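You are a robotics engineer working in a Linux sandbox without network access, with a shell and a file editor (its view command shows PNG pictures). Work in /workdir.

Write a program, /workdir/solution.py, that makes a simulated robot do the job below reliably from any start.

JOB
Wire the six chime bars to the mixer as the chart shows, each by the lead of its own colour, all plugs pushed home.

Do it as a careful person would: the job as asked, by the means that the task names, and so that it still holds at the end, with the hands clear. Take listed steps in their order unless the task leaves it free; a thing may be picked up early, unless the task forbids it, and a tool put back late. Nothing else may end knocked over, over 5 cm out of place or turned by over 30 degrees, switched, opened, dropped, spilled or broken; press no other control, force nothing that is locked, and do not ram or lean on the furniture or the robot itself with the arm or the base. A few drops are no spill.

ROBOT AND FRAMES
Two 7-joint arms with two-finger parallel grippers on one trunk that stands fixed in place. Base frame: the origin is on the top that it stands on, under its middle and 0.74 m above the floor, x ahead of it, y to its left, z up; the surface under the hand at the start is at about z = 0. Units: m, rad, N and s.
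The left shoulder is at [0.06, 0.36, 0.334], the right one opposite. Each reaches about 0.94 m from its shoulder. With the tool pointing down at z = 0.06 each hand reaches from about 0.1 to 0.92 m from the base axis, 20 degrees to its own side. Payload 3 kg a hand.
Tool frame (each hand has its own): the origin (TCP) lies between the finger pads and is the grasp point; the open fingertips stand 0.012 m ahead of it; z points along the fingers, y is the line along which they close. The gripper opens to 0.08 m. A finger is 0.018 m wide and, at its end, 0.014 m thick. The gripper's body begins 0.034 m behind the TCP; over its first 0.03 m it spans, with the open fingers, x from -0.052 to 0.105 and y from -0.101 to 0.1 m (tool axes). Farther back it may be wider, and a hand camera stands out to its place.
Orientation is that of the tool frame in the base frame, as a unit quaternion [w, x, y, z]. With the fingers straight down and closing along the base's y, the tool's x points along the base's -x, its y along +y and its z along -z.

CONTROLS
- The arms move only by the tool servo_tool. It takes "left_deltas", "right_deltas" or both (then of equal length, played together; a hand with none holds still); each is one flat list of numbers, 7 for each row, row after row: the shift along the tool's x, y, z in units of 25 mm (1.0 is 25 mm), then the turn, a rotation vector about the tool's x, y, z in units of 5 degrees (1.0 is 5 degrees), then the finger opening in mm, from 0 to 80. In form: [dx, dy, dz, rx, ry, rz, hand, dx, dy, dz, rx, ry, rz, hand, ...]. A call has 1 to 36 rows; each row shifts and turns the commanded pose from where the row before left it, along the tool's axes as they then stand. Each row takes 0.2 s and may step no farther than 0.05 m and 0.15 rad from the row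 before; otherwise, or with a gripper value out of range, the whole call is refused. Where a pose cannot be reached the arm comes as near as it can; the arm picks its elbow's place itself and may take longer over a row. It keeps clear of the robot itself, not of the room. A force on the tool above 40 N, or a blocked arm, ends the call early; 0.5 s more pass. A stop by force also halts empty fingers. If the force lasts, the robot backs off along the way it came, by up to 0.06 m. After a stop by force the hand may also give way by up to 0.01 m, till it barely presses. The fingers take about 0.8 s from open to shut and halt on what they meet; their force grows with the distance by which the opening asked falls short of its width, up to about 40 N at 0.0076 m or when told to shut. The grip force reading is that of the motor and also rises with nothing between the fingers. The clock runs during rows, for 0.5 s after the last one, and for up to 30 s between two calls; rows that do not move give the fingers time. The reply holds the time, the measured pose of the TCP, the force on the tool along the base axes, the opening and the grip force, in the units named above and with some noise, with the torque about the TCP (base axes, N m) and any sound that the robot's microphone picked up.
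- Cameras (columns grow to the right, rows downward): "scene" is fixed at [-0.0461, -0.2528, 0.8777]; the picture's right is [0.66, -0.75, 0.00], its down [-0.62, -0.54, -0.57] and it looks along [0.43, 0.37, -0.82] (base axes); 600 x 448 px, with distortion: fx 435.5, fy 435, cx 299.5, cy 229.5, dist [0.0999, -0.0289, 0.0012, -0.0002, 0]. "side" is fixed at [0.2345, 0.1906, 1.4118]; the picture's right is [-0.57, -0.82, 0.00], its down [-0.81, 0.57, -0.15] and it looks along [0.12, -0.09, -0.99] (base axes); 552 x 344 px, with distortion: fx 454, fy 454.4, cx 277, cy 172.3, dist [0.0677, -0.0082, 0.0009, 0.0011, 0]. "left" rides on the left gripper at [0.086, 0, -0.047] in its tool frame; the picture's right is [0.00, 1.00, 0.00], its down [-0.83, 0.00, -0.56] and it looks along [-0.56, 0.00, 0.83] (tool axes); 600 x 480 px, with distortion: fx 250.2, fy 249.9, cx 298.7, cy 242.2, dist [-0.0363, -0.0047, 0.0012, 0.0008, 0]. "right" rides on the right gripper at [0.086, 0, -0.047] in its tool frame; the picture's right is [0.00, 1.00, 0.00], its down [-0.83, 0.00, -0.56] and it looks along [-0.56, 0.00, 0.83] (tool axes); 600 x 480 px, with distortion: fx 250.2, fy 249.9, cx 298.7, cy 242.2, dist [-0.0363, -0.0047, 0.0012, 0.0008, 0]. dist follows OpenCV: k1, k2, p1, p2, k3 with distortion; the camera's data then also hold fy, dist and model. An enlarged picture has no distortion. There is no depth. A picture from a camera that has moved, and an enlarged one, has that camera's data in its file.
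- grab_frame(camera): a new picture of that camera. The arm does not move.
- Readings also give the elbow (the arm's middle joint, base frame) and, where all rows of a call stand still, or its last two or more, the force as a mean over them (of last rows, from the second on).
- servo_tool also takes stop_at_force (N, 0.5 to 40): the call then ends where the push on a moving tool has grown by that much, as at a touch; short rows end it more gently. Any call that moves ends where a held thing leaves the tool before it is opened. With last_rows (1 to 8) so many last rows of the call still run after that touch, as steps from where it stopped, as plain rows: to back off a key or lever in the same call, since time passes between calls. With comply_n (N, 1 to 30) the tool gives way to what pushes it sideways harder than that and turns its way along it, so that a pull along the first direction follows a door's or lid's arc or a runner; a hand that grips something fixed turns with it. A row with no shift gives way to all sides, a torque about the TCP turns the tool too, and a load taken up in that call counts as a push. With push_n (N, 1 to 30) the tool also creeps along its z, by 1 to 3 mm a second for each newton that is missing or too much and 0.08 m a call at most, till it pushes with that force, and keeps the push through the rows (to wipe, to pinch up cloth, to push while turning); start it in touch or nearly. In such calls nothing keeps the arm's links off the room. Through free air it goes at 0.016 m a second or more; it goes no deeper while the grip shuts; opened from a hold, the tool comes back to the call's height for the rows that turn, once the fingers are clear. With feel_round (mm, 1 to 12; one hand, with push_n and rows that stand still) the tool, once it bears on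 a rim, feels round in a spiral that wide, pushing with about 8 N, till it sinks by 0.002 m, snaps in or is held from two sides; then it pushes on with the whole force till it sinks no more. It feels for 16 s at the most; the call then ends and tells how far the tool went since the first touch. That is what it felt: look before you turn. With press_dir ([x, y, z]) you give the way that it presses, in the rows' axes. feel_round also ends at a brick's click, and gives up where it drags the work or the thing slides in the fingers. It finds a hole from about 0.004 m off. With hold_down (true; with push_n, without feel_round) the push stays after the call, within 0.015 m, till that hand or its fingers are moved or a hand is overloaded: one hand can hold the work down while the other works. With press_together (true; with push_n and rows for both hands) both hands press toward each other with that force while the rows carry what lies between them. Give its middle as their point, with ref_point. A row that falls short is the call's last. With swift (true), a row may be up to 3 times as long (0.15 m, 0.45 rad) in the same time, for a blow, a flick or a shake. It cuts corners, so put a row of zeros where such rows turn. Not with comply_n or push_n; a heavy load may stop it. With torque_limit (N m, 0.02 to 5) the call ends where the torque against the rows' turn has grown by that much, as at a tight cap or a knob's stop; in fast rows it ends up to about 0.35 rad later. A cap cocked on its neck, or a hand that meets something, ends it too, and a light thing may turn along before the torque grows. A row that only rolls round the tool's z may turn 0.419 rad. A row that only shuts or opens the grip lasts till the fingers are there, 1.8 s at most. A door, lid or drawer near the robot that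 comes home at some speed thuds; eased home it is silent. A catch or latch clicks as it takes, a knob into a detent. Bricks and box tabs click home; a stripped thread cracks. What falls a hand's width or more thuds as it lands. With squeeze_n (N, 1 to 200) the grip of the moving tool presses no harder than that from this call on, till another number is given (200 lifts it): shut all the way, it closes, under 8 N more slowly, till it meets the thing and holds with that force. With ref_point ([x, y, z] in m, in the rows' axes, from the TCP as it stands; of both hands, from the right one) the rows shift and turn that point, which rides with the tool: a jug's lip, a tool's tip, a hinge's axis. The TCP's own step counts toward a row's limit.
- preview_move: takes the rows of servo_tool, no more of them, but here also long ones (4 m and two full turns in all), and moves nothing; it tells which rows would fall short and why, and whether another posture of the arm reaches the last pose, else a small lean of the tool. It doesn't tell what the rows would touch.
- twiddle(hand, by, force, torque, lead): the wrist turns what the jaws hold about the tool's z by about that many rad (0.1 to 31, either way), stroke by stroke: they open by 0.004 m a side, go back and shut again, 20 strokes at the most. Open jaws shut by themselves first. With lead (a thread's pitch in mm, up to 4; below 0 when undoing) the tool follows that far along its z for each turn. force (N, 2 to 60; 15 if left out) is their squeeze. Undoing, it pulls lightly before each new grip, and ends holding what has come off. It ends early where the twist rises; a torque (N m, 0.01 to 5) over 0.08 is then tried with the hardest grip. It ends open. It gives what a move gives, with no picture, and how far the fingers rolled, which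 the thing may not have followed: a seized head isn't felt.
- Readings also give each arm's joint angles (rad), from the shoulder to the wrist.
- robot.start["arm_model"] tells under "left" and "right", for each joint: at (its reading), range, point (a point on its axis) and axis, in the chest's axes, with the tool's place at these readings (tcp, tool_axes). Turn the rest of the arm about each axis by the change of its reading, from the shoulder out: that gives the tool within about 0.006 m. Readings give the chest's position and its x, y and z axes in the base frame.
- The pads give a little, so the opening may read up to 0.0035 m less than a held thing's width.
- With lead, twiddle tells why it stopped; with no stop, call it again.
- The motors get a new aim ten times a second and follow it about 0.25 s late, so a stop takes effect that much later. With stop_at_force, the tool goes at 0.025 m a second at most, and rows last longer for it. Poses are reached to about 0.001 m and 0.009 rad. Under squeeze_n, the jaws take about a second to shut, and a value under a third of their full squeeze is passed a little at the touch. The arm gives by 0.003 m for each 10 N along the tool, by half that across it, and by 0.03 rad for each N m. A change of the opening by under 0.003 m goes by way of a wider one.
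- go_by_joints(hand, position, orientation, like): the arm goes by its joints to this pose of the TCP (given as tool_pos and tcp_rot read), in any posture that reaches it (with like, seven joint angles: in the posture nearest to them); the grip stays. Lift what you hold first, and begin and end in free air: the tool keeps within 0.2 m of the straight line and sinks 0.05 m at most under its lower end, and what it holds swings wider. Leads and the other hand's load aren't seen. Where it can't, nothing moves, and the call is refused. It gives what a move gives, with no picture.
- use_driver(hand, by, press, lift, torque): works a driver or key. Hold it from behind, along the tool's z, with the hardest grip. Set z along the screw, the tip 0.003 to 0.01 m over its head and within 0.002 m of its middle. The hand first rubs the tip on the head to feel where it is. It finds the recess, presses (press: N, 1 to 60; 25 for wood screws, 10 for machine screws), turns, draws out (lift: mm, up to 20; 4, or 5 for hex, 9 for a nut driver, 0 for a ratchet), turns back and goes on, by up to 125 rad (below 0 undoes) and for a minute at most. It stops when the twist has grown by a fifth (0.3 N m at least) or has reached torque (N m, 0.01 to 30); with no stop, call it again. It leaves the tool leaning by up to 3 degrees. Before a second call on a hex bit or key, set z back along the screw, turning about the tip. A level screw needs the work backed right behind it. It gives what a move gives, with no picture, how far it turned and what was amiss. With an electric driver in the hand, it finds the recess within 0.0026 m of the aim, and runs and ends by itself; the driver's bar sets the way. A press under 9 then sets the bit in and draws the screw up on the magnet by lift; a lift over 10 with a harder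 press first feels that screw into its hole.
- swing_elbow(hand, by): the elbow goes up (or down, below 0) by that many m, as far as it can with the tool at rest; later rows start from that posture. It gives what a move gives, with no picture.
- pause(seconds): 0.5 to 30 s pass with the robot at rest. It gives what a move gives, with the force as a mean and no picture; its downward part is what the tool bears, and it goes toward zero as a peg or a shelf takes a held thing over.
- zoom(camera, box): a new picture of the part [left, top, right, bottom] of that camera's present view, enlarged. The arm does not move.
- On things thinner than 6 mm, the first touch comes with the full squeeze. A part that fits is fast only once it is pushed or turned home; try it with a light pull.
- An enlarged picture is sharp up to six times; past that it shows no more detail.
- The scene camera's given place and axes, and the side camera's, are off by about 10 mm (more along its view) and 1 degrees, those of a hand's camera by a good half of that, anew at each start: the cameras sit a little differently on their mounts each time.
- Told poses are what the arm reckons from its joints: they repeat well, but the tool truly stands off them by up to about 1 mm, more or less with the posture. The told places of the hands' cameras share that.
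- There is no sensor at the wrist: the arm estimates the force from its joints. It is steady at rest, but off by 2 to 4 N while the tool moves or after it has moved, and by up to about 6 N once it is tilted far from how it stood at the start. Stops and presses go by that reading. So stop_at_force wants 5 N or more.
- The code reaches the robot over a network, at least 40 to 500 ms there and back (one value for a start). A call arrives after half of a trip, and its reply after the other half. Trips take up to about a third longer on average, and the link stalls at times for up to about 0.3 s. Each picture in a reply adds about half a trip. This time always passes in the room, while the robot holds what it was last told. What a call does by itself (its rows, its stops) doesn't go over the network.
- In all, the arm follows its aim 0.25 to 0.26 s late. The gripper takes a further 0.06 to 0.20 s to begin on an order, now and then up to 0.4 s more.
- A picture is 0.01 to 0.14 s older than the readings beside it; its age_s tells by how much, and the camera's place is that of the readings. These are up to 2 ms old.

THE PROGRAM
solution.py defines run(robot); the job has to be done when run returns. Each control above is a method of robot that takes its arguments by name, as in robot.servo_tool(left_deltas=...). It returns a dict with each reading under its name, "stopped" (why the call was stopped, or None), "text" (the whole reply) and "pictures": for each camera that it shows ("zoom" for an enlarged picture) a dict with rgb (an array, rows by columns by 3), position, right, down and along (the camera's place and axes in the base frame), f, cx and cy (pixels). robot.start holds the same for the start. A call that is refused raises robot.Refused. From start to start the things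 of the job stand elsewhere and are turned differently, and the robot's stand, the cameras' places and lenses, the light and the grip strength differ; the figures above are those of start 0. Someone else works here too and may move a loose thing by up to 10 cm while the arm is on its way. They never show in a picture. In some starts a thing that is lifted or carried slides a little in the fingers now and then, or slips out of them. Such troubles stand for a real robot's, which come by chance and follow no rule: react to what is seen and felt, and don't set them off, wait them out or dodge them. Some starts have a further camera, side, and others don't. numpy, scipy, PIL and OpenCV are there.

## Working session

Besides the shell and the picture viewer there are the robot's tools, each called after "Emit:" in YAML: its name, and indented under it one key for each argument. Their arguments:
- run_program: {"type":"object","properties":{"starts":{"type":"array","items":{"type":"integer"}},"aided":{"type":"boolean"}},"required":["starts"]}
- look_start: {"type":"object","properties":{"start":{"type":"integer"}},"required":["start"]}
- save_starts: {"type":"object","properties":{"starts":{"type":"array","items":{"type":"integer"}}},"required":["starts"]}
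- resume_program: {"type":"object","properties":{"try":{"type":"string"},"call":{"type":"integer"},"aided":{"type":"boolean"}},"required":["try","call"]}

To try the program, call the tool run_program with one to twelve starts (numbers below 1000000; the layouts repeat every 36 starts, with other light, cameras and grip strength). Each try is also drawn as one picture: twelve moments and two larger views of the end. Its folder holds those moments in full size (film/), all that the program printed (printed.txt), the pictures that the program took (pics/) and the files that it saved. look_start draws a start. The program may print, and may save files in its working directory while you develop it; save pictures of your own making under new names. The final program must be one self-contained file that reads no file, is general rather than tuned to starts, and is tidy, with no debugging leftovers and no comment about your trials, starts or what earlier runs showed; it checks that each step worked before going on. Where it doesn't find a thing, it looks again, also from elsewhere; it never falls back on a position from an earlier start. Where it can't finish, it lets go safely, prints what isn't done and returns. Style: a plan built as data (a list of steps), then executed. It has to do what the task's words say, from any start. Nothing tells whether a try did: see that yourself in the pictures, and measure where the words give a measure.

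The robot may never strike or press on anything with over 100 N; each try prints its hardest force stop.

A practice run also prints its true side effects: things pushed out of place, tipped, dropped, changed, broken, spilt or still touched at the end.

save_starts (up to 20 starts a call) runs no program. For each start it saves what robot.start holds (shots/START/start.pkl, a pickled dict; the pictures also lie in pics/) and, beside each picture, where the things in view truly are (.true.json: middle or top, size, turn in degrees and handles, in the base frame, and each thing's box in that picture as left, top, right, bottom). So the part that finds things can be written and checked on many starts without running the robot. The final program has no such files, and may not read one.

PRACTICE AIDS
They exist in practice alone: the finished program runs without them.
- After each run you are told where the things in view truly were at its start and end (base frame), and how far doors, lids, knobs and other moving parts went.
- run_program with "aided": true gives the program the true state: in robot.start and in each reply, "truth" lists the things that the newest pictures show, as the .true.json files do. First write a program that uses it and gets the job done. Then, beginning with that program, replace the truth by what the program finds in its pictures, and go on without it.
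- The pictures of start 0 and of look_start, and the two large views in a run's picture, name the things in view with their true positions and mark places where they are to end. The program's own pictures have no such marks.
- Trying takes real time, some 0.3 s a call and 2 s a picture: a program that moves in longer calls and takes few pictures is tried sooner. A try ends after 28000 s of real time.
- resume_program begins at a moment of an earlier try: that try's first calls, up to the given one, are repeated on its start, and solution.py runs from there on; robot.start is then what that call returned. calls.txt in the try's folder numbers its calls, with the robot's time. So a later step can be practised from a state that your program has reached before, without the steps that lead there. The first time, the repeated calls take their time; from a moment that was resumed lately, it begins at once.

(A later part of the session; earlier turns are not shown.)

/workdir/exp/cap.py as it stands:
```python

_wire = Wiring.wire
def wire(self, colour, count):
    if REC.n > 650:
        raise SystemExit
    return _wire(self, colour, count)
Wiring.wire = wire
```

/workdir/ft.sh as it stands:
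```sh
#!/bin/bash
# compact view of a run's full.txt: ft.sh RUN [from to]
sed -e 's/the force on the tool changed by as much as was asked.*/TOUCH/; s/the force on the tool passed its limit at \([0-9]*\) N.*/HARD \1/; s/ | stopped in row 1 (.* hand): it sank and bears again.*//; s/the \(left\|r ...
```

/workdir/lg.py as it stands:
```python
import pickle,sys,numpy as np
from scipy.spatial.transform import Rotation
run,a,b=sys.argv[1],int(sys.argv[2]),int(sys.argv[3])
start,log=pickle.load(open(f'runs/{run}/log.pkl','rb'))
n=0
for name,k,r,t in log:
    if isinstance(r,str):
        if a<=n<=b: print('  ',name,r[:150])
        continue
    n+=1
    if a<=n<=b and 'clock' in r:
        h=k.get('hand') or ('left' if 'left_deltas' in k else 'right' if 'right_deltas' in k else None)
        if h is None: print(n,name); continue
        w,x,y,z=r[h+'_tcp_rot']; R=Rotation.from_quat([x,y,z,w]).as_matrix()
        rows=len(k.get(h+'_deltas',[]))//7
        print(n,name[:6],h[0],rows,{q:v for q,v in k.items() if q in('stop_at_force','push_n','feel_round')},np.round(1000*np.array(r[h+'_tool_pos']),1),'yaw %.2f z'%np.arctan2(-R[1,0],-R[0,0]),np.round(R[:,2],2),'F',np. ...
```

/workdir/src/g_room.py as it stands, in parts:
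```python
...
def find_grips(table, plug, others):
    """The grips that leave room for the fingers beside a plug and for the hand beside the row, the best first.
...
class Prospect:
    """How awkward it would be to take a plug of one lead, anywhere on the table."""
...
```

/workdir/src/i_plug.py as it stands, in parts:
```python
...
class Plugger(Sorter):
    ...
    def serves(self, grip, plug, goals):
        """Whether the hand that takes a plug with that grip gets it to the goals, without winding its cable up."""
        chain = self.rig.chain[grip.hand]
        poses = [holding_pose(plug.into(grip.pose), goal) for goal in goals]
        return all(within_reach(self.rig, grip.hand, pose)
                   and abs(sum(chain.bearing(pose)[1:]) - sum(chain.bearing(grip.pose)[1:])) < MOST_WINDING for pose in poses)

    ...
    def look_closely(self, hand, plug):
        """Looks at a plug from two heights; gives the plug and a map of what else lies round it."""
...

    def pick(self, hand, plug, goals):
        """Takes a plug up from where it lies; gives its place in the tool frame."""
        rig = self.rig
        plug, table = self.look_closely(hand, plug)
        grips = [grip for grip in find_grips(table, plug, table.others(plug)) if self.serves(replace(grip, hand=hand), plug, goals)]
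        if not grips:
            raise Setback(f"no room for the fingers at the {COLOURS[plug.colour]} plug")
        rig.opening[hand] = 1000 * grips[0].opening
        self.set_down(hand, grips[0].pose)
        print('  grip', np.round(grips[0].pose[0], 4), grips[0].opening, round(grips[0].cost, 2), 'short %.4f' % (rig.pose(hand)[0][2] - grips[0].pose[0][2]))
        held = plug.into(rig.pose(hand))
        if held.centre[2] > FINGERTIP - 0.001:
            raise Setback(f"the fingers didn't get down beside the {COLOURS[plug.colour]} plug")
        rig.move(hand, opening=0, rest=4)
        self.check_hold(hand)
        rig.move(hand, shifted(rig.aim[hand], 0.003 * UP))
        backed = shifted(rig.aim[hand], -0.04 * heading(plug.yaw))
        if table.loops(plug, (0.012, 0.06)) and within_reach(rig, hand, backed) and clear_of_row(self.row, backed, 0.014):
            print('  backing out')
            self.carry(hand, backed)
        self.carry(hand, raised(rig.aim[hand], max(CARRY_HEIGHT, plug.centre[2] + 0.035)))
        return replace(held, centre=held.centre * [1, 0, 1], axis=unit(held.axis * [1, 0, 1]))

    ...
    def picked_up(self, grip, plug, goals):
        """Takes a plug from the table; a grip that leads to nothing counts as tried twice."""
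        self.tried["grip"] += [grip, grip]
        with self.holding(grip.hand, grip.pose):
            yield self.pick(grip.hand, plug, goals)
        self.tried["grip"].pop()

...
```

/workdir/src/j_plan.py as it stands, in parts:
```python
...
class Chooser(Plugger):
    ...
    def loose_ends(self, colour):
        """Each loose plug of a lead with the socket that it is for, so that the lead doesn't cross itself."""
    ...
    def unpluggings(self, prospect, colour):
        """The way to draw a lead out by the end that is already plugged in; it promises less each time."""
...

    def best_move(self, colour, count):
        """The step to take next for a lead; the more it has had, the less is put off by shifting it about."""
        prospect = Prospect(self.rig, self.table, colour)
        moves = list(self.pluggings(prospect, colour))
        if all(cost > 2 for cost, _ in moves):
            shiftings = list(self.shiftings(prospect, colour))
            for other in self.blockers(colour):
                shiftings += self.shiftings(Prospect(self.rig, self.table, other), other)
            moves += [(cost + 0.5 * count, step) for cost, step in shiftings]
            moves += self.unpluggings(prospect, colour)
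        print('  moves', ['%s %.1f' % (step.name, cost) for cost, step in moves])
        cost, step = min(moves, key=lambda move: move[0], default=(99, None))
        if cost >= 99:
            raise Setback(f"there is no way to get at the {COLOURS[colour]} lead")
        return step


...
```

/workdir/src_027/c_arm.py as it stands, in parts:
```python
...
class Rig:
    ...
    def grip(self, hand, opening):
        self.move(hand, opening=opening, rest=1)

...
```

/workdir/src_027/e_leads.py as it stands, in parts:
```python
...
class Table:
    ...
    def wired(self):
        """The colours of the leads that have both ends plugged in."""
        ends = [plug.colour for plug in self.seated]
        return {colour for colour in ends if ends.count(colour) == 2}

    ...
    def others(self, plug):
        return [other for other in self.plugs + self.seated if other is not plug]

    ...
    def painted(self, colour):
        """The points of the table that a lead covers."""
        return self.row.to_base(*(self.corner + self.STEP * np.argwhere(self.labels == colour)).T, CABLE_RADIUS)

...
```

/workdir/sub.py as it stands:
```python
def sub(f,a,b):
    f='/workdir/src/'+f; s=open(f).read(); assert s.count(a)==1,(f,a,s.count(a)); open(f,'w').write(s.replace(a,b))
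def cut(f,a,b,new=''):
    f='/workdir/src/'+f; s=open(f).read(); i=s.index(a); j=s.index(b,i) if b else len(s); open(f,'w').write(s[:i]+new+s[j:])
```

```bash
cd /workdir; cat > /tmp/e.py <<'EOF'
from sub import *
sub('i_plug.py', '''    def pick(self, hand, plug, goals):
        """Takes a plug up from where it lies; gives its place in the tool frame."""
        rig = self.rig
        plug, table = self.look_closely(hand, plug)
        grips = [grip for grip in find_grips(table, plug, table.others(plug)) if self.serves(replace(grip, hand=hand), plug, goals)]
''', '''    def pick(self, planned, plug, goals):
        """Takes a plug up, with a grip not much worse than the planned one; gives its place in the tool frame."""
        rig, hand = self.rig, planned.hand
        plug, table = self.look_closely(hand, plug)
        grips = [grip for grip in find_grips(table, plug, table.others(plug))
                 if grip.cost < planned.cost + 5 and self.serves(replace(grip, hand=hand), plug, goals)]
''')
sub('i_plug.py', "yield self.pick(grip.hand, plug, goals)", "yield self.pick(grip, plug, goals)")
EOF
PYTHONPATH=. python3 /tmp/e.py; ./mk.sh exp/res.py exp/cap.py
```

```text
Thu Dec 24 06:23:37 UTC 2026
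```

Emit:
resume_program:
  try: "028_start211"
  call: 512

```text
start 211: the program ran to its end; ended at 2323 s after 818 calls; force stops 0; side effects: none; picture: runs/030_start211/film.png
truly, at the start (base frame, m): red pickup lead middle [0.348, 0.063, 0.005]; red jack plug middle [0.402, 0.259, 0.007], turned -175.0 degrees; red jack plug middle [0.169, 0.042, 0.011], turned -106.0 degrees; orange pickup lead middle [0.177, -0.012, 0.003]; orange jack plug middle [0.146, 0.224, 0.007], turned 171.0 degrees; orange jack plug middle [0.208, -0.248, 0.007], turned 14.0 degrees; yellow pickup lead middle [0.375, -0.128, 0.006]; yellow jack plug middle [0.427, 0.092, 0.007], turned -42.0 degrees; yellow jack plug middle [0.387, -0.366, 0.007], turned -173.0 degrees; green pickup lead middle [0.281, -0.053, 0.003]; green jack plug middle [0.282, -0.291, 0.007], turned 12.0 degrees; green jack plug middle [0.28, 0.185, 0.007], turned 6.0 degrees; blue pickup lead middle [0.374, -0.083, 0.004]; blue jack plug middle [0.446, -0.308, 0.007], turned -162.0 degrees; blue jack plug middle [0.352, 0.15, 0.007], turned 2.0 degrees; purple pickup lead middle [0.237, -0.09, 0.003]
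truly, at the end (base frame, m): red pickup lead middle [0.37, 0.047, 0.011]; red jack plug middle [0.453, 0.22, 0.036], turned -90.0 degrees; red jack plug middle [0.299, -0.055, 0.009], turned -168.0 degrees; orange pickup lead middle [0.343, 0.009, 0.017]; orange jack plug middle [0.453, 0.15, 0.036], turned -87.0 degrees; orange jack plug middle [0.453, -0.117, 0.036], turned 93.0 degrees; yellow pickup lead middle [0.374, -0.035, 0.013]; yellow jack plug middle [0.453, 0.08, 0.036], turned -90.0 degrees; yellow jack plug middle [0.453, -0.012, 0.036], turned -90.0 degrees; green pickup lead middle [0.379, -0.167, 0.015]; green jack plug middle [0.453, -0.28, 0.036], turned -90.0 degrees; green jack plug middle [0.453, -0.187, 0.036], turned -88.0 degrees; blue pickup lead middle [0.368, -0.182, 0.017]; blue jack plug middle [0.453, -0.35, 0.036], turned 90.0 degrees; blue jack plug middle [0.453, -0.083, 0.036], turned 90.0 degrees; purple pickup lead middle [0.349, -0.267, 0.017]
86 plug into input 2: the plug was held back on its way
109 plug into input 2: the plug was held back on its way
138 plug into input 2: the plug was held back on its way
351 plug into input 2: the fingers didn't get down beside the red plug
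408 wire the red lead: there is no way to get at the red lead
412 wire the red lead: there is no way to get at the red lead
476 wire the red lead: there is no way to get at the red lead
480 wire the red lead: there is no way to get at the red lead
488 wire the red lead: there is no way to get at the red lead
492 wire the red lead: there is no way to get at the red lead
500 wire the red lead: there is no way to get at the red lead
504 wire the red lead: there is no way to get at the red lead
512 wire the red lead: there is no way to get at the red lead
516 wire the red lead: there is no way to get at the red lead
524 wire the red lead: there is no way to get at the red lead
528 wire the red lead: there is no way to get at the red lead
536 wire the red lead: there is no way to get at the red lead
540 wire the red lead: there is no way to get at the red lead
548 wire the red lead: there is no way to get at the red lead
552 wire the red lead: there is no way to get at the red lead
560 wire the red lead: there is no way to get at the red lead
564 wire the red lead: there is no way to get at the red lead
572 wire the red lead: there is no way to get at the red lead
576 wire the red lead: there is no way to get at the red lead
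584 wire the red lead: there is no way to get at the red lead
588 wire the red lead: there is no way to get at the red lead
596 wire the red lead: there is no way to get at the red lead
600 wire the red lead: there is no way to get at the red lead
608 wire the red lead: there is no way to get at the red lead
612 wire the red lead: there is no way to get at the red lead
817 No plug is home in: input 2.
817 real time 1760, in calls 1687
```

```bash
cd /workdir; ./ft.sh 030_start211 0 420 | grep 't=\|^[a-zA-Z]\|TOUCH\|out of reach\|backing' | cut -c1-110 | sed 's/pitch [-0-9.]* //; s/  */ /g' | paste - - ; ./py lg.py 030_start211 76 86 | cut -c1-130;  ./py lg.py 030_start211 100 109 | cut -c1-130; ls runs/030_start211/map*png | tr '\n' ' ' | sed 's/runs.030_start211.map//g; s/.png//g'
```

```text
22 t=893 unplug the red bar left at [-22 320 98] cost 0.0 [-63 128]	44 t=933 plug the red bar left at [-89 439 2] cost 0.0 [0 0]
70 t=982 plug input 2 left at [-127 21 4] cost 8.0 [0 0]	 backing out
 # 82 1005.6 row 10 : TOUCH	plug into input 2: the plug was held back on its way
93 t=1023 plug input 2 left at [-119 30 4] cost 9.0 [0 0]	 backing out
 # 105 1043.5 row 10 : TOUCH	plug into input 2: the plug was held back on its way
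116 t=1059 plug input 2 right at [-119 36 2] cost 10.4 [0 0]	 backing out
 # 132 1095.8 row 8 : TOUCH	 # 136 1109.5 row 15 : TOUCH
plug into input 2: the plug was held back on its way	145 t=1120 rake right at [-74 36 6] cost 0.0 [-43 0]
 # 150 1131.6 row 5 : TOUCH	158 t=1144 unplug the red bar right at [-22 320 98] cost 0.0 [-100 88]
180 t=1181 plug the red bar right at [-124 413 2] cost 0.0 [0 0]	208 t=1232 unplug the red bar right at [-22 320 98] cost 0.0 [-105 65]
230 t=1268 plug the red bar right at [-132 391 2] cost 0.0 [0 0]	260 t=1327 drag left at [-213 -174 1] cost 1.1 [ 65 113]
278 t=1365 plug input 5 right at [-254 324 2] cost 0.4 [0 0]	312 t=1445 plug the purple bar right at [-104 -264 2] cost 0.1 [0 0]
342 t=1495 plug input 2 right at [-114 20 4] cost 12.0 [0 0]	 # 349 1505.6 row 7 : TOUCH
plug into input 2: the fingers didn't get down beside the red plug	360 t=1523 unplug the red bar right at [-22 320 98] cost 0.0 [-115 -53]
382 t=1558 plug the red bar right at [-140 294 2] cost 0.0 [0 0]	wire the red lead: there is no way to get at the red lead
wire the red lead: there is no way to get at the red lead	420 t=1610 plug input 4 left at [-253 -132 2] cost 0.4 [0 0]
76 servo_ l 3 {} [329.6 -80.6  41. ] yaw -2.86 z [ 0.13  0.04 -0.99] F [ 1. -0.  1.] T [-0.1  0.1  0.1] w 0.0238 
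77 servo_ l 9 {'stop_at_force': 8} [329.8 -80.8  18.5] yaw -2.85 z [ 0.14  0.04 -0.99] F [2. 0. 8.] T [-0.1  0.1  0. ] w 0.0237 
78 servo_ l 4 {} [330.  -82.4  18.6] yaw -2.85 z [ 0.14  0.03 -0.99] F [ 2. -2.  7.] T [-0.3  0.3 -0. ] w 0.0125 
79 servo_ l 1 {} [329.7 -80.4  19.7] yaw -2.86 z [ 0.14  0.04 -0.99] F [ 1. -2.  2.] T [-0.   0.3 -0.2] w 0.0123 
80 servo_ l 3 {'stop_at_force': 12} [367.5 -69.   19.9] yaw -2.85 z [ 0.14  0.04 -0.99] F [-2. -3.  2.] T [-0.1  0.3 -0. ] w 0.012
81 servo_ l 4 {'stop_at_force': 12} [367.3 -69.4  89.2] yaw -2.86 z [ 0.13  0.03 -0.99] F [ 0. -5. -6.] T [-0.4  0.4 -0. ] w 0.012
82 servo_ l 30 {'stop_at_force': 12} [372.3 -71.6  90.6] yaw -2.09 z [ 0.05  0.06 -1.  ] F [ 2. -8. -3.] T [-0.5  0.1 -0.1] w 0.01
83 servo_ l 9 {} [334.4 -75.8  91.1] yaw -2.83 z [-0.01  0.01 -1.  ] F [ 5.  1. -2.] T [-0.3  0.2  0.1] w 0.0126 
84 servo_ l 15 {'stop_at_force': 8} [332.3 -75.9  24.1] yaw -2.83 z [ 0.    0.01 -1.  ] F [1. 1. 8.] T [-0.1  0.2  0. ] w 0.0126 
85 servo_ l 2 {} [332.1 -76.1  25.8] yaw -2.83 z [ 0.01  0.01 -1.  ] F [-0.  1.  2.] T [-0.3  0.1  0. ] w 0.0205 
86 servo_ l 8 {} [331.7 -77.1 110.4] yaw -2.83 z [-0.    0.01 -1.  ] F [ 0. -0.  1.] T [-0.2  0.2  0. ] w 0.0205 
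100 servo_ l 9 {'stop_at_force': 8} [329.  -73.8  23.7] yaw -2.97 z [ 0.25  0.05 -0.97] F [-1. -0.  4.] T [-0.1  0.3  0.1] w 0.023
101 servo_ l 4 {} [329.  -73.8  23.7] yaw -2.97 z [ 0.25  0.05 -0.97] F [-1. -0.  4.] T [-0.2  0.2  0.1] w 0.0125 
102 servo_ l 1 {} [328.8 -73.6  26.4] yaw -2.97 z [ 0.25  0.05 -0.97] F [ 0. -0.  2.] T [-0.1  0.1  0. ] w 0.0125 
103 servo_ l 2 {'stop_at_force': 12} [368.  -67.1  26.2] yaw -2.97 z [ 0.25  0.05 -0.97] F [-0.  0.  2.] T [-0.3  0.1  0. ] w 0.01
104 servo_ l 4 {'stop_at_force': 12} [368.4 -67.2  89.4] yaw -2.98 z [ 0.25  0.05 -0.97] F [ 3. -4. -5.] T [-0.2  0.4 -0.1] w 0.01
105 servo_ l 35 {'stop_at_force': 12} [370.2 -70.2  90.5] yaw -2.34 z [ 0.13  0.13 -0.98] F [ 2. -8. -3.] T [-0.4  0.3 -0.1] w 0.0
106 servo_ l 9 {} [342.7 -67.5  91.6] yaw -2.94 z [-0.    0.01 -1.  ] F [ 4. -3. -3.] T [-0.2  0.3  0. ] w 0.0125 
107 servo_ l 15 {'stop_at_force': 8} [341.4 -66.6  23.2] yaw -2.93 z [ 0.    0.01 -1.  ] F [ 0. -1.  4.] T [0.1 0.  0.1] w 0.0125 
108 servo_ l 2 {} [341.4 -66.6  22.2] yaw -2.93 z [ 0.    0.01 -1.  ] F [-1. -0.  3.] T [-0.2  0.2  0. ] w 0.0215 
109 servo_ l 8 {} [341.1 -67.2 110.3] yaw -2.93 z [ 0.    0.01 -1.  ] F [-1. -1.  1.] T [-0.2  0.1 -0.1] w 0.0215 
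022 044 070 093 116 145 158 180 208 230 260 278 312 342 360 382 420 446 
```

```bash
cd /workdir; cat > /tmp/e.py <<'EOF'
from sub import *
sub('j_plan.py', '''    def best_move(self, colour, count):''', '''    def entanglers(self, colour):
        """The colours of the wired leads that lie against a loose plug of this lead."""
        return {wired for (plug, _), wired in product(self.loose_ends(colour), self.table.wired())
                if np.sum(np.linalg.norm(self.table.painted(wired) - plug.tail, axis=1) < 0.025) > 40}

    def best_move(self, colour, count):''')
sub('j_plan.py', """            moves += self.unpluggings(prospect, colour)
""", """            moves += self.unpluggings(prospect, colour)
            for other in self.entanglers(colour):
                moves += [(cost + 4, step) for cost, step in self.unpluggings(Prospect(self.rig, self.table, other), other)]
""")
EOF
PYTHONPATH=. python3 /tmp/e.py; sed -i 's/REC.n > 650/REC.n > 900/' exp/cap.py; ./mk.sh exp/res.py exp/cap.py
```

```text
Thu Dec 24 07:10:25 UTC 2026
```

Emit:
resume_program:
  try: "028_start211"
  call: 512

```text
start 211: the program ran to its end; ended at 2157 s after 671 calls; force stops 0; side effects: none; picture: runs/031_start211/film.png
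truly, at the start (base frame, m): red pickup lead middle [0.348, 0.063, 0.005]; red jack plug middle [0.402, 0.259, 0.007], turned -175.0 degrees; red jack plug middle [0.169, 0.042, 0.011], turned -106.0 degrees; orange pickup lead middle [0.177, -0.012, 0.003]; orange jack plug middle [0.146, 0.224, 0.007], turned 171.0 degrees; orange jack plug middle [0.208, -0.248, 0.007], turned 14.0 degrees; yellow pickup lead middle [0.375, -0.128, 0.006]; yellow jack plug middle [0.427, 0.092, 0.007], turned -42.0 degrees; yellow jack plug middle [0.387, -0.366, 0.007], turned -173.0 degrees; green pickup lead middle [0.281, -0.053, 0.003]; green jack plug middle [0.282, -0.291, 0.007], turned 12.0 degrees; green jack plug middle [0.28, 0.185, 0.007], turned 6.0 degrees; blue pickup lead middle [0.374, -0.083, 0.004]; blue jack plug middle [0.446, -0.308, 0.007], turned -162.0 degrees; blue jack plug middle [0.352, 0.15, 0.007], turned 2.0 degrees; purple pickup lead middle [0.237, -0.09, 0.003]
truly, at the end (base frame, m): red pickup lead middle [0.376, 0.051, 0.019]; red jack plug middle [0.453, 0.22, 0.036], turned -89.0 degrees; red jack plug middle [0.453, -0.048, 0.036], turned 89.0 degrees; orange pickup lead middle [0.342, 0.011, 0.017]; orange jack plug middle [0.453, 0.15, 0.036], turned -88.0 degrees; orange jack plug middle [0.453, -0.117, 0.036], turned 90.0 degrees; yellow pickup lead middle [0.384, -0.03, 0.013]; yellow jack plug middle [0.453, 0.08, 0.036], turned -89.0 degrees; yellow jack plug middle [0.453, -0.012, 0.036], turned -90.0 degrees; green pickup lead middle [0.393, -0.157, 0.014]; green jack plug middle [0.453, -0.28, 0.036], turned -90.0 degrees; green jack plug middle [0.453, -0.187, 0.036], turned -89.0 degrees; blue pickup lead middle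 [0.38, -0.18, 0.015]; blue jack plug middle [0.453, -0.35, 0.036], turned 90.0 degrees; blue jack plug middle [0.453, -0.083, 0.036], turned 91.0 degrees; purple pickup lead middle [0.349, -0.271, 0.017]
145 plug into input 2: the fingers didn't get down beside the red plug
183 draw the plug out of the blue bar: the plug was held back on its way
670 All six leads are wired.
670 real time 1513, in calls 1455
```

```bash
cd /workdir; ./ft.sh 031_start211 0 900 | grep 't=\|^[a-zA-Z]' | cut -c1-110 | sed 's/pitch [-0-9.]* //; s/  */ /g' | paste - - ; grep -n "DBG(\|LOG(\|print(" src/[a-z]_*.py | cut -c1-110; for f in src/[a-z]_*.py; do awk -v f=$f 'length>120 && $0 !~ /print\(.  / {print f":"NR":"$0}' $f; done
```

```text
22 t=893 unplug the red bar left at [-22 320 98] cost 0.0 [-63 158]	44 t=934 plug the red bar left at [-96 455 2] cost 0.0 [0 0]
70 t=996 rake left at [-74 23 6] cost 0.0 [-42 0]	81 t=1014 drag right at [-136 170 1] cost 3.9 [-62 232]
100 t=1049 drag right at [-136 186 1] cost 2.2 [-62 232]	117 t=1077 drag right at [-149 200 1] cost 4.1 [-50 87]
135 t=1107 plug input 2 left at [-121 23 4] cost 8.4 [0 0]	plug into input 2: the fingers didn't get down beside the red plug
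152 t=1133 drag right at [-124 183 1] cost 3.0 [-62 232]	172 t=1170 unplug the blue bar right at [ -23 -250 98] cost 0.0 [ -9 -226]
draw the plug out of the blue bar: the plug was held back on its way	190 t=1205 rake right at [-57 29 6] cost 1.0 [-57 0]
201 t=1223 rake right at [-68 35 6] cost 1.4 [-40 0]	212 t=1240 rake right at [-53 16 7] cost 0.6 [-57 0]
223 t=1256 rake left at [-46 13 11] cost 2.4 [-67 0]	235 t=1277 rake right at [ -47 -359 6] cost 0.4 [-30 0]
247 t=1298 plug the blue bar right at [-105 -355 2] cost 0.0 [0 0]	277 t=1347 rake left at [-60 24 6] cost 4.4 [-56 0]
289 t=1367 rake left at [-46 15 11] cost 5.0 [-70 0]	300 t=1386 rake left at [-72 32 6] cost 5.9 [-42 0]
311 t=1406 rake left at [-85 24 7] cost 1.6 [-32 0]	324 t=1428 unplug the yellow bar left at [-23 180 98] cost 0.0 [-75 237]
339 t=1462 plug input 2 left at [-128 12 2] cost 0.5 [0 0]	364 t=1506 rake left at [-43 57 11] cost 1.0 [-57 0]
379 t=1527 plug the yellow bar left at [-106 365 2] cost 0.0 [0 0]	409 t=1587 drag left at [-213 -176 1] cost 0.8 [ 70 121]
426 t=1619 plug input 5 right at [-255 335 2] cost 0.4 [0 0]	460 t=1691 plug the purple bar right at [ -98 -232 2] cost 1.5 [0 0]
491 t=1743 plug input 4 left at [-251 -135 2] cost 0.4 [0 0]	517 t=1794 plug the orange bar right at [-307 289 2] cost 0.4 [0 0]
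All six leads are wired.	real time 1513, in calls 1455
src/f_scene.py:126:                print(setback)
src/h_sort.py:62:        LOG('rake', stroke, self)
src/h_sort.py:118:        LOG('drag', pull, self)
src/h_sort.py:123:        print('  pinch %.4f %.4f' % (rig.width(hand), rig.pose(hand)[0][2] - FINGERTIP))
src/i_plug.py:89:        DBG('close', plug, [high, low])
src/i_plug.py:104:        print('  grip', np.round(grips[0].pose[0], 4), grips[0].opening, round(grips[0].cost
src/i_plug.py:113:            print('  backing out')
src/i_plug.py:131:        DBG('held', best, views, pose)
src/i_plug.py:132:        print('   was', np.round(1000 * held.centre, 1), 'scores %.2f %.2f' % (stayed.score,
src/i_plug.py:178:            print('  mouth', None if seen is None else np.round(1000 * off @ row.axes, 1), '
src/i_plug.py:196:            DBG('seated', found, views)
src/i_plug.py:197:            print('  seated', np.round(1000 * (found.centre - plug.centre) @ self.row.axes, 
src/i_plug.py:312:        LOG('plug ' + socket.name, grip, self)
src/i_plug.py:319:        LOG('move ' + COLOURS[plug.colour], grip, self, goal)
src/i_plug.py:326:        LOG('unplug ' + socket.name, Option(self.rig.aim[hand], 0, 0, hand), self, goal)
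src/j_plan.py:118:        print('  moves', ['%s %.1f' % (step.name, cost) for cost, step in moves])
src/j_plan.py:188:            print(f"The plug has come out of {socket.name}.")
src/j_plan.py:209:            print(f"{step.name}: {trouble}")
src/j_plan.py:210:            if not isinstance(trouble, Setback): print('  ' + traceback.format_exc())
src/j_plan.py:234:    print(job.report())
src/a_head.py:47:     for x, z in ((-0.033, -0.064), (-0.03, -0.048), (-0.026, -0.034), (0, -0.034), (0.026, -0.034), (0.03, -0.048), (0.033, -0.064))]
src/a_head.py:51:                        + [(x, y, -0.05) for x, half in ((0, 0.101), (-0.055, 0.03), (0.07, 0.03), (0.108, 0.03)) for y in (-half, half)])
src/c_arm.py:104:                rows.append([*(axes.T @ (goal - at) / count / 0.025), *(np.degrees(spin / count) / 5), self.opening[hand]])
src/d_row.py:16:    for reach, step, blur in (((0.22, 0.4, 1.1), (0.015, 0.015, 0.06), 4.0), ((0.03, 0.03, 0.1), (0.003, 0.003, 0.01), 1.2)):
src/d_row.py:96:        points = plane_points(row.to_base(0, v, 0.0535), -row.axes[:, 1], -UP, (-0.011, 0.011), (-0.0088, 0.011), 0.00025)
src/d_row.py:132:            if 22 < h < 80 and w < 3 * h and edge - 3 <= x < edge + (260 if last is None else 45) and abs(y + h / 2 - level) < h / 3:
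src/e_leads.py:91:            self.labels[fresh] = view.sample(points, lead_labels(view, gain, row, self.seated), cv2.INTER_NEAREST)[fresh]
src/e_leads.py:113:                               - 0.7 * cv2.matchTemplate(own[part], beside, cv2.TM_CCORR) for body, beside in self.TEMPLATES])
src/e_leads.py:123:        return [p for n, p in enumerate(plugs) if all(np.linalg.norm(p.centre - q.centre) > 0.016 for q in plugs[:n])][:2]
src/e_leads.py:150:        points = plane_points(plug.centre, plug.axis, np.cross(UP, plug.axis), (-0.014, -0.005), (-0.004, 0.004), self.STEP)
src/e_leads.py:151:        labels = [view.sample(points, lead_labels(view, self.gain, self.row, []), cv2.INTER_NEAREST) for view in self.views]
src/e_leads.py:198:        marks += [(end, radius, angle, np.sign(end), 1) for angle in arc[1:-1] if not facing or abs(np.sin(angle)) > 0.7]
src/e_leads.py:201:        marks += [(-BARREL_LENGTH / 2 - RELIEF_LENGTH, CABLE_RADIUS, angle, 1, 1) for angle in np.linspace(-1.0, 1.0, 7)]
src/e_leads.py:215:    return np.dstack([np.sqrt(image), near * vivid * np.clip(hsv[..., 1] * hsv[..., 2] / 0.04 - 1, 0, 1)]).astype(np.float32)
src/e_leads.py:219:    """The plug's edge points that the picture shows within reach, their pixels and normals, and how many were sought."""
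src/e_leads.py:261:                return np.concatenate([np.sum((view.project((points - centre) @ spin @ new_spin.T + new_centre) - pixels) * normals, 1)
src/e_leads.py:270:        return Plug(prior.colour, centre, spin @ prior.axis, float(np.sum(np.abs(errors(x)) < 0.0005) / sum(e[3] for e in edges)))
src/f_scene.py:70:        goal = min((chain.tucked(swivel) for swivel in (0, 0.4, -0.4, 0.8, -0.8)), key=lambda joints: self.overshoot(hand, joints))
src/f_scene.py:87:        if joints is not None and self.swing_to(hand, joints) and np.allclose(easy[0], pose[0]) and np.allclose(easy[1], pose[1]):
src/f_scene.py:103:        for distance, yaw, elevation in ((0.27, -0.65, 50), (0.25, 0.55, 45), (0.23, 0, 36), (0.28, -0.3, 42), (0.28, 0.3, 55)):
src/f_scene.py:138:        views = [self.rig.zoom(hand, row.to_base(*np.meshgrid([-0.37, 0.115], [across - 0.02 * side, across + 0.46 * side], [0])))
src/g_room.py:12:    return np.array([(x, side * (opening / 2 + y), z) for x in (-FINGER_HALF_WIDTH, FINGER_HALF_WIDTH) for side in (-1, 1)
src/g_room.py:44:    posts = [(rig.chain[h].points[0, :2], 0.094, 0.182) for h in HANDS] + [(rig.reading["chest position"][:2], 0.075, 0.155)]
src/g_room.py:46:                                                      for post, near, far in posts for part, least in ((outline, near), (neck, far))], axis=0)
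src/g_room.py:89:    """The pose with the fingertips' middle (or the edge that far ahead of it) over point, and their lowest part at its height."""
src/g_room.py:199:            entries = [(lean + (0.006 - room) / 0.004, tip_pose(row.to_base(beside[:, 0].max() + room, v, height), row.yaw + flipped * np.pi,
src/g_room.py:200:                                                                lean * (1 - 2 * flipped), FINGER_HALF_WIDTH * (2 * flipped - 1)))
src/g_room.py:203:            fitting = ((extra, pose) for extra, pose in entries if finger_gap(others, pose, 0.0) > -0.001 and clear_of_row(row, pose, 0.0))
src/g_room.py:211:    return next(d for d in np.arange(0, 0.4, 0.002) if clear_of_row(row, shifted(pose, (0.002 - d) * row.axes[:, 0]), 0.024))
src/g_room.py:215:    """For each plug on the table how far it has to go from the row, so that the hand can take them all, the outermost first."""
src/h_sort.py:16:        """The best option that suits, with its hand and its whole cost; what was tried before at a spot counts against it."""
src/h_sort.py:24:                ranked.append(replace(option, hand=hand, cost=option.cost + repeats + strain + 0.4 * (hand != self.hand)))
src/h_sort.py:26:                     if option.cost < limit and within_reach(self.rig, option.hand, option.pose) and suits(option)), None)
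src/h_sort.py:29:        """Lowers the fingertips to a pose near the table, or so many millimetres beyond it, or till they meet something."""
src/h_sort.py:34:        if not rig.move(hand, *way, stride=0.005, stop_at_force=8) and np.linalg.norm((rig.pose(hand)[0] - pose[0])[:2]) > 0.004:
src/h_sort.py:54:                self.rig.chain[stroke.hand].solve(*pose) is not None for pose in (stroke.pose, end, raised(stroke.pose, 0.14)))
src/h_sort.py:87:        """Which of shifts would take a point of a lead, that length of cable from its far end, beyond a socket's tether."""
src/h_sort.py:90:            beyond |= np.linalg.norm(point + shifts - anchor, axis=-1) > max(length - 0.04, np.linalg.norm(point - anchor))
src/h_sort.py:97:            pinches = find_pinches(table, Plug(plug.colour, cable[k], unit(cable[k - 2] - cable[k + 2])), table.others(plug))
src/i_plug.py:54:                   and abs(sum(chain.bearing(pose)[1:]) - sum(chain.bearing(grip.pose)[1:])) < MOST_WINDING for pose in poses)
src/i_plug.py:59:        hands = [hand for hand in (self.hand, OTHER[self.hand]) if all(within_reach(self.rig, hand, pose) for pose in poses)]
src/i_plug.py:112:        if table.loops(plug, (0.012, 0.06)) and within_reach(rig, hand, backed) and clear_of_row(self.row, backed, 0.014):
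src/i_plug.py:144:        """Fingers that have slid up to the front may have met it before the plug: they grip farther back and push once more."""
src/i_plug.py:174:            if not rig.move(hand, touching, stride=0.005, stop_at_force=10) and np.linalg.norm(rig.pose(hand)[0] - touching[0]) > 0.012:
src/i_plug.py:181:            rig.move(hand, shifted(rig.aim[hand], (gap - STAND_OFF) * row.axes[:, 0]), shifted(ready, 0.028 * UP), stride=0.01)
src/i_plug.py:195:            found = fit_plug(plug, views, rig.gain[hand], [0.02, 0.0007, 0.0004, 0.015, 0.012], (0, -0.007, -0.014, -0.021))
src/i_plug.py:212:        """Draws the gripped plug out of a socket; if what is then done with it fails, it is laid down before the socket."""
src/i_plug.py:221:        """Carries a held plug far out from the row, so that its cable comes to lie out there and not along the front."""
src/i_plug.py:226:            if reach_margin(self.rig, hand, pose) > 0.01 and not self.overstretch(socket.colour, tail, 0.35, goal.tail - tail):
src/i_plug.py:289:        """Lets go of a plug once something has been done with it; if that fails, the plug is first laid down at pose."""
src/j_plan.py:39:        return sum(prospect.hardship(*trailing(far, np.r_[self.table.trace(far), [plug.tail]], waypoints), self.hands_for(socket))
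src/j_plan.py:43:        """Where a hand had best lay a plug, at least that far off, for it and the lead's other plug to be taken; and the cost."""
src/j_plan.py:50:        costs = (prospect.hardship(centres, yaws, self.hands_for(socket)) + self.far_hardship(prospect, plug, [plug.tail + shifts])
src/j_plan.py:53:                 + 99 * ((arm_margin(self.rig, hand, poses, bearing + turns) < 0.2) | (row_margin(self.row, poses) < 0.005))
src/j_plan.py:74:                yield 1.4 + grip.cost + cost, Step(f"move a plug of the {name} lead", self.move_plug, (grip, plug, goal))
src/j_plan.py:98:                for other in self.table.plugs if other.colour != colour and np.linalg.norm(other.centre - plug.centre) < 0.09
src/j_plan.py:117:                moves += [(cost + 4, step) for cost, step in self.unpluggings(Prospect(self.rig, self.table, other), other)]
src/j_plan.py:134:        sockets = sorted((socket for colour in range(6) for socket in self.sockets(colour)), key=lambda socket: socket.v)
src/j_plan.py:141:                Step("choose a lead", self.choose_lead, tries=3)] if self.open_sockets() and len(self.turns) < 16 else []
src/j_plan.py:156:        """Where a plug won't go home, the wired leads that hang before its socket are laid afresh from their nearer ends."""
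src/j_plan.py:159:            if np.sum(np.linalg.norm(self.table.painted(wired) - self.row.to_base(-0.005, socket.v, 0), axis=1) < 0.028) > 40:
src/j_plan.py:160:                nearer = min((end for end in self.sockets(wired) if end != socket), key=lambda end: abs(end.v - socket.v))
src/j_plan.py:176:        """Maps the table till a loose plug of a lead is seen, and checks its sockets where they don't look as expected."""
src/j_plan.py:199:        return "No plug is home in: " + ", ".join(socket.name for socket in missing) + "." if missing else "All six leads are wired."
```

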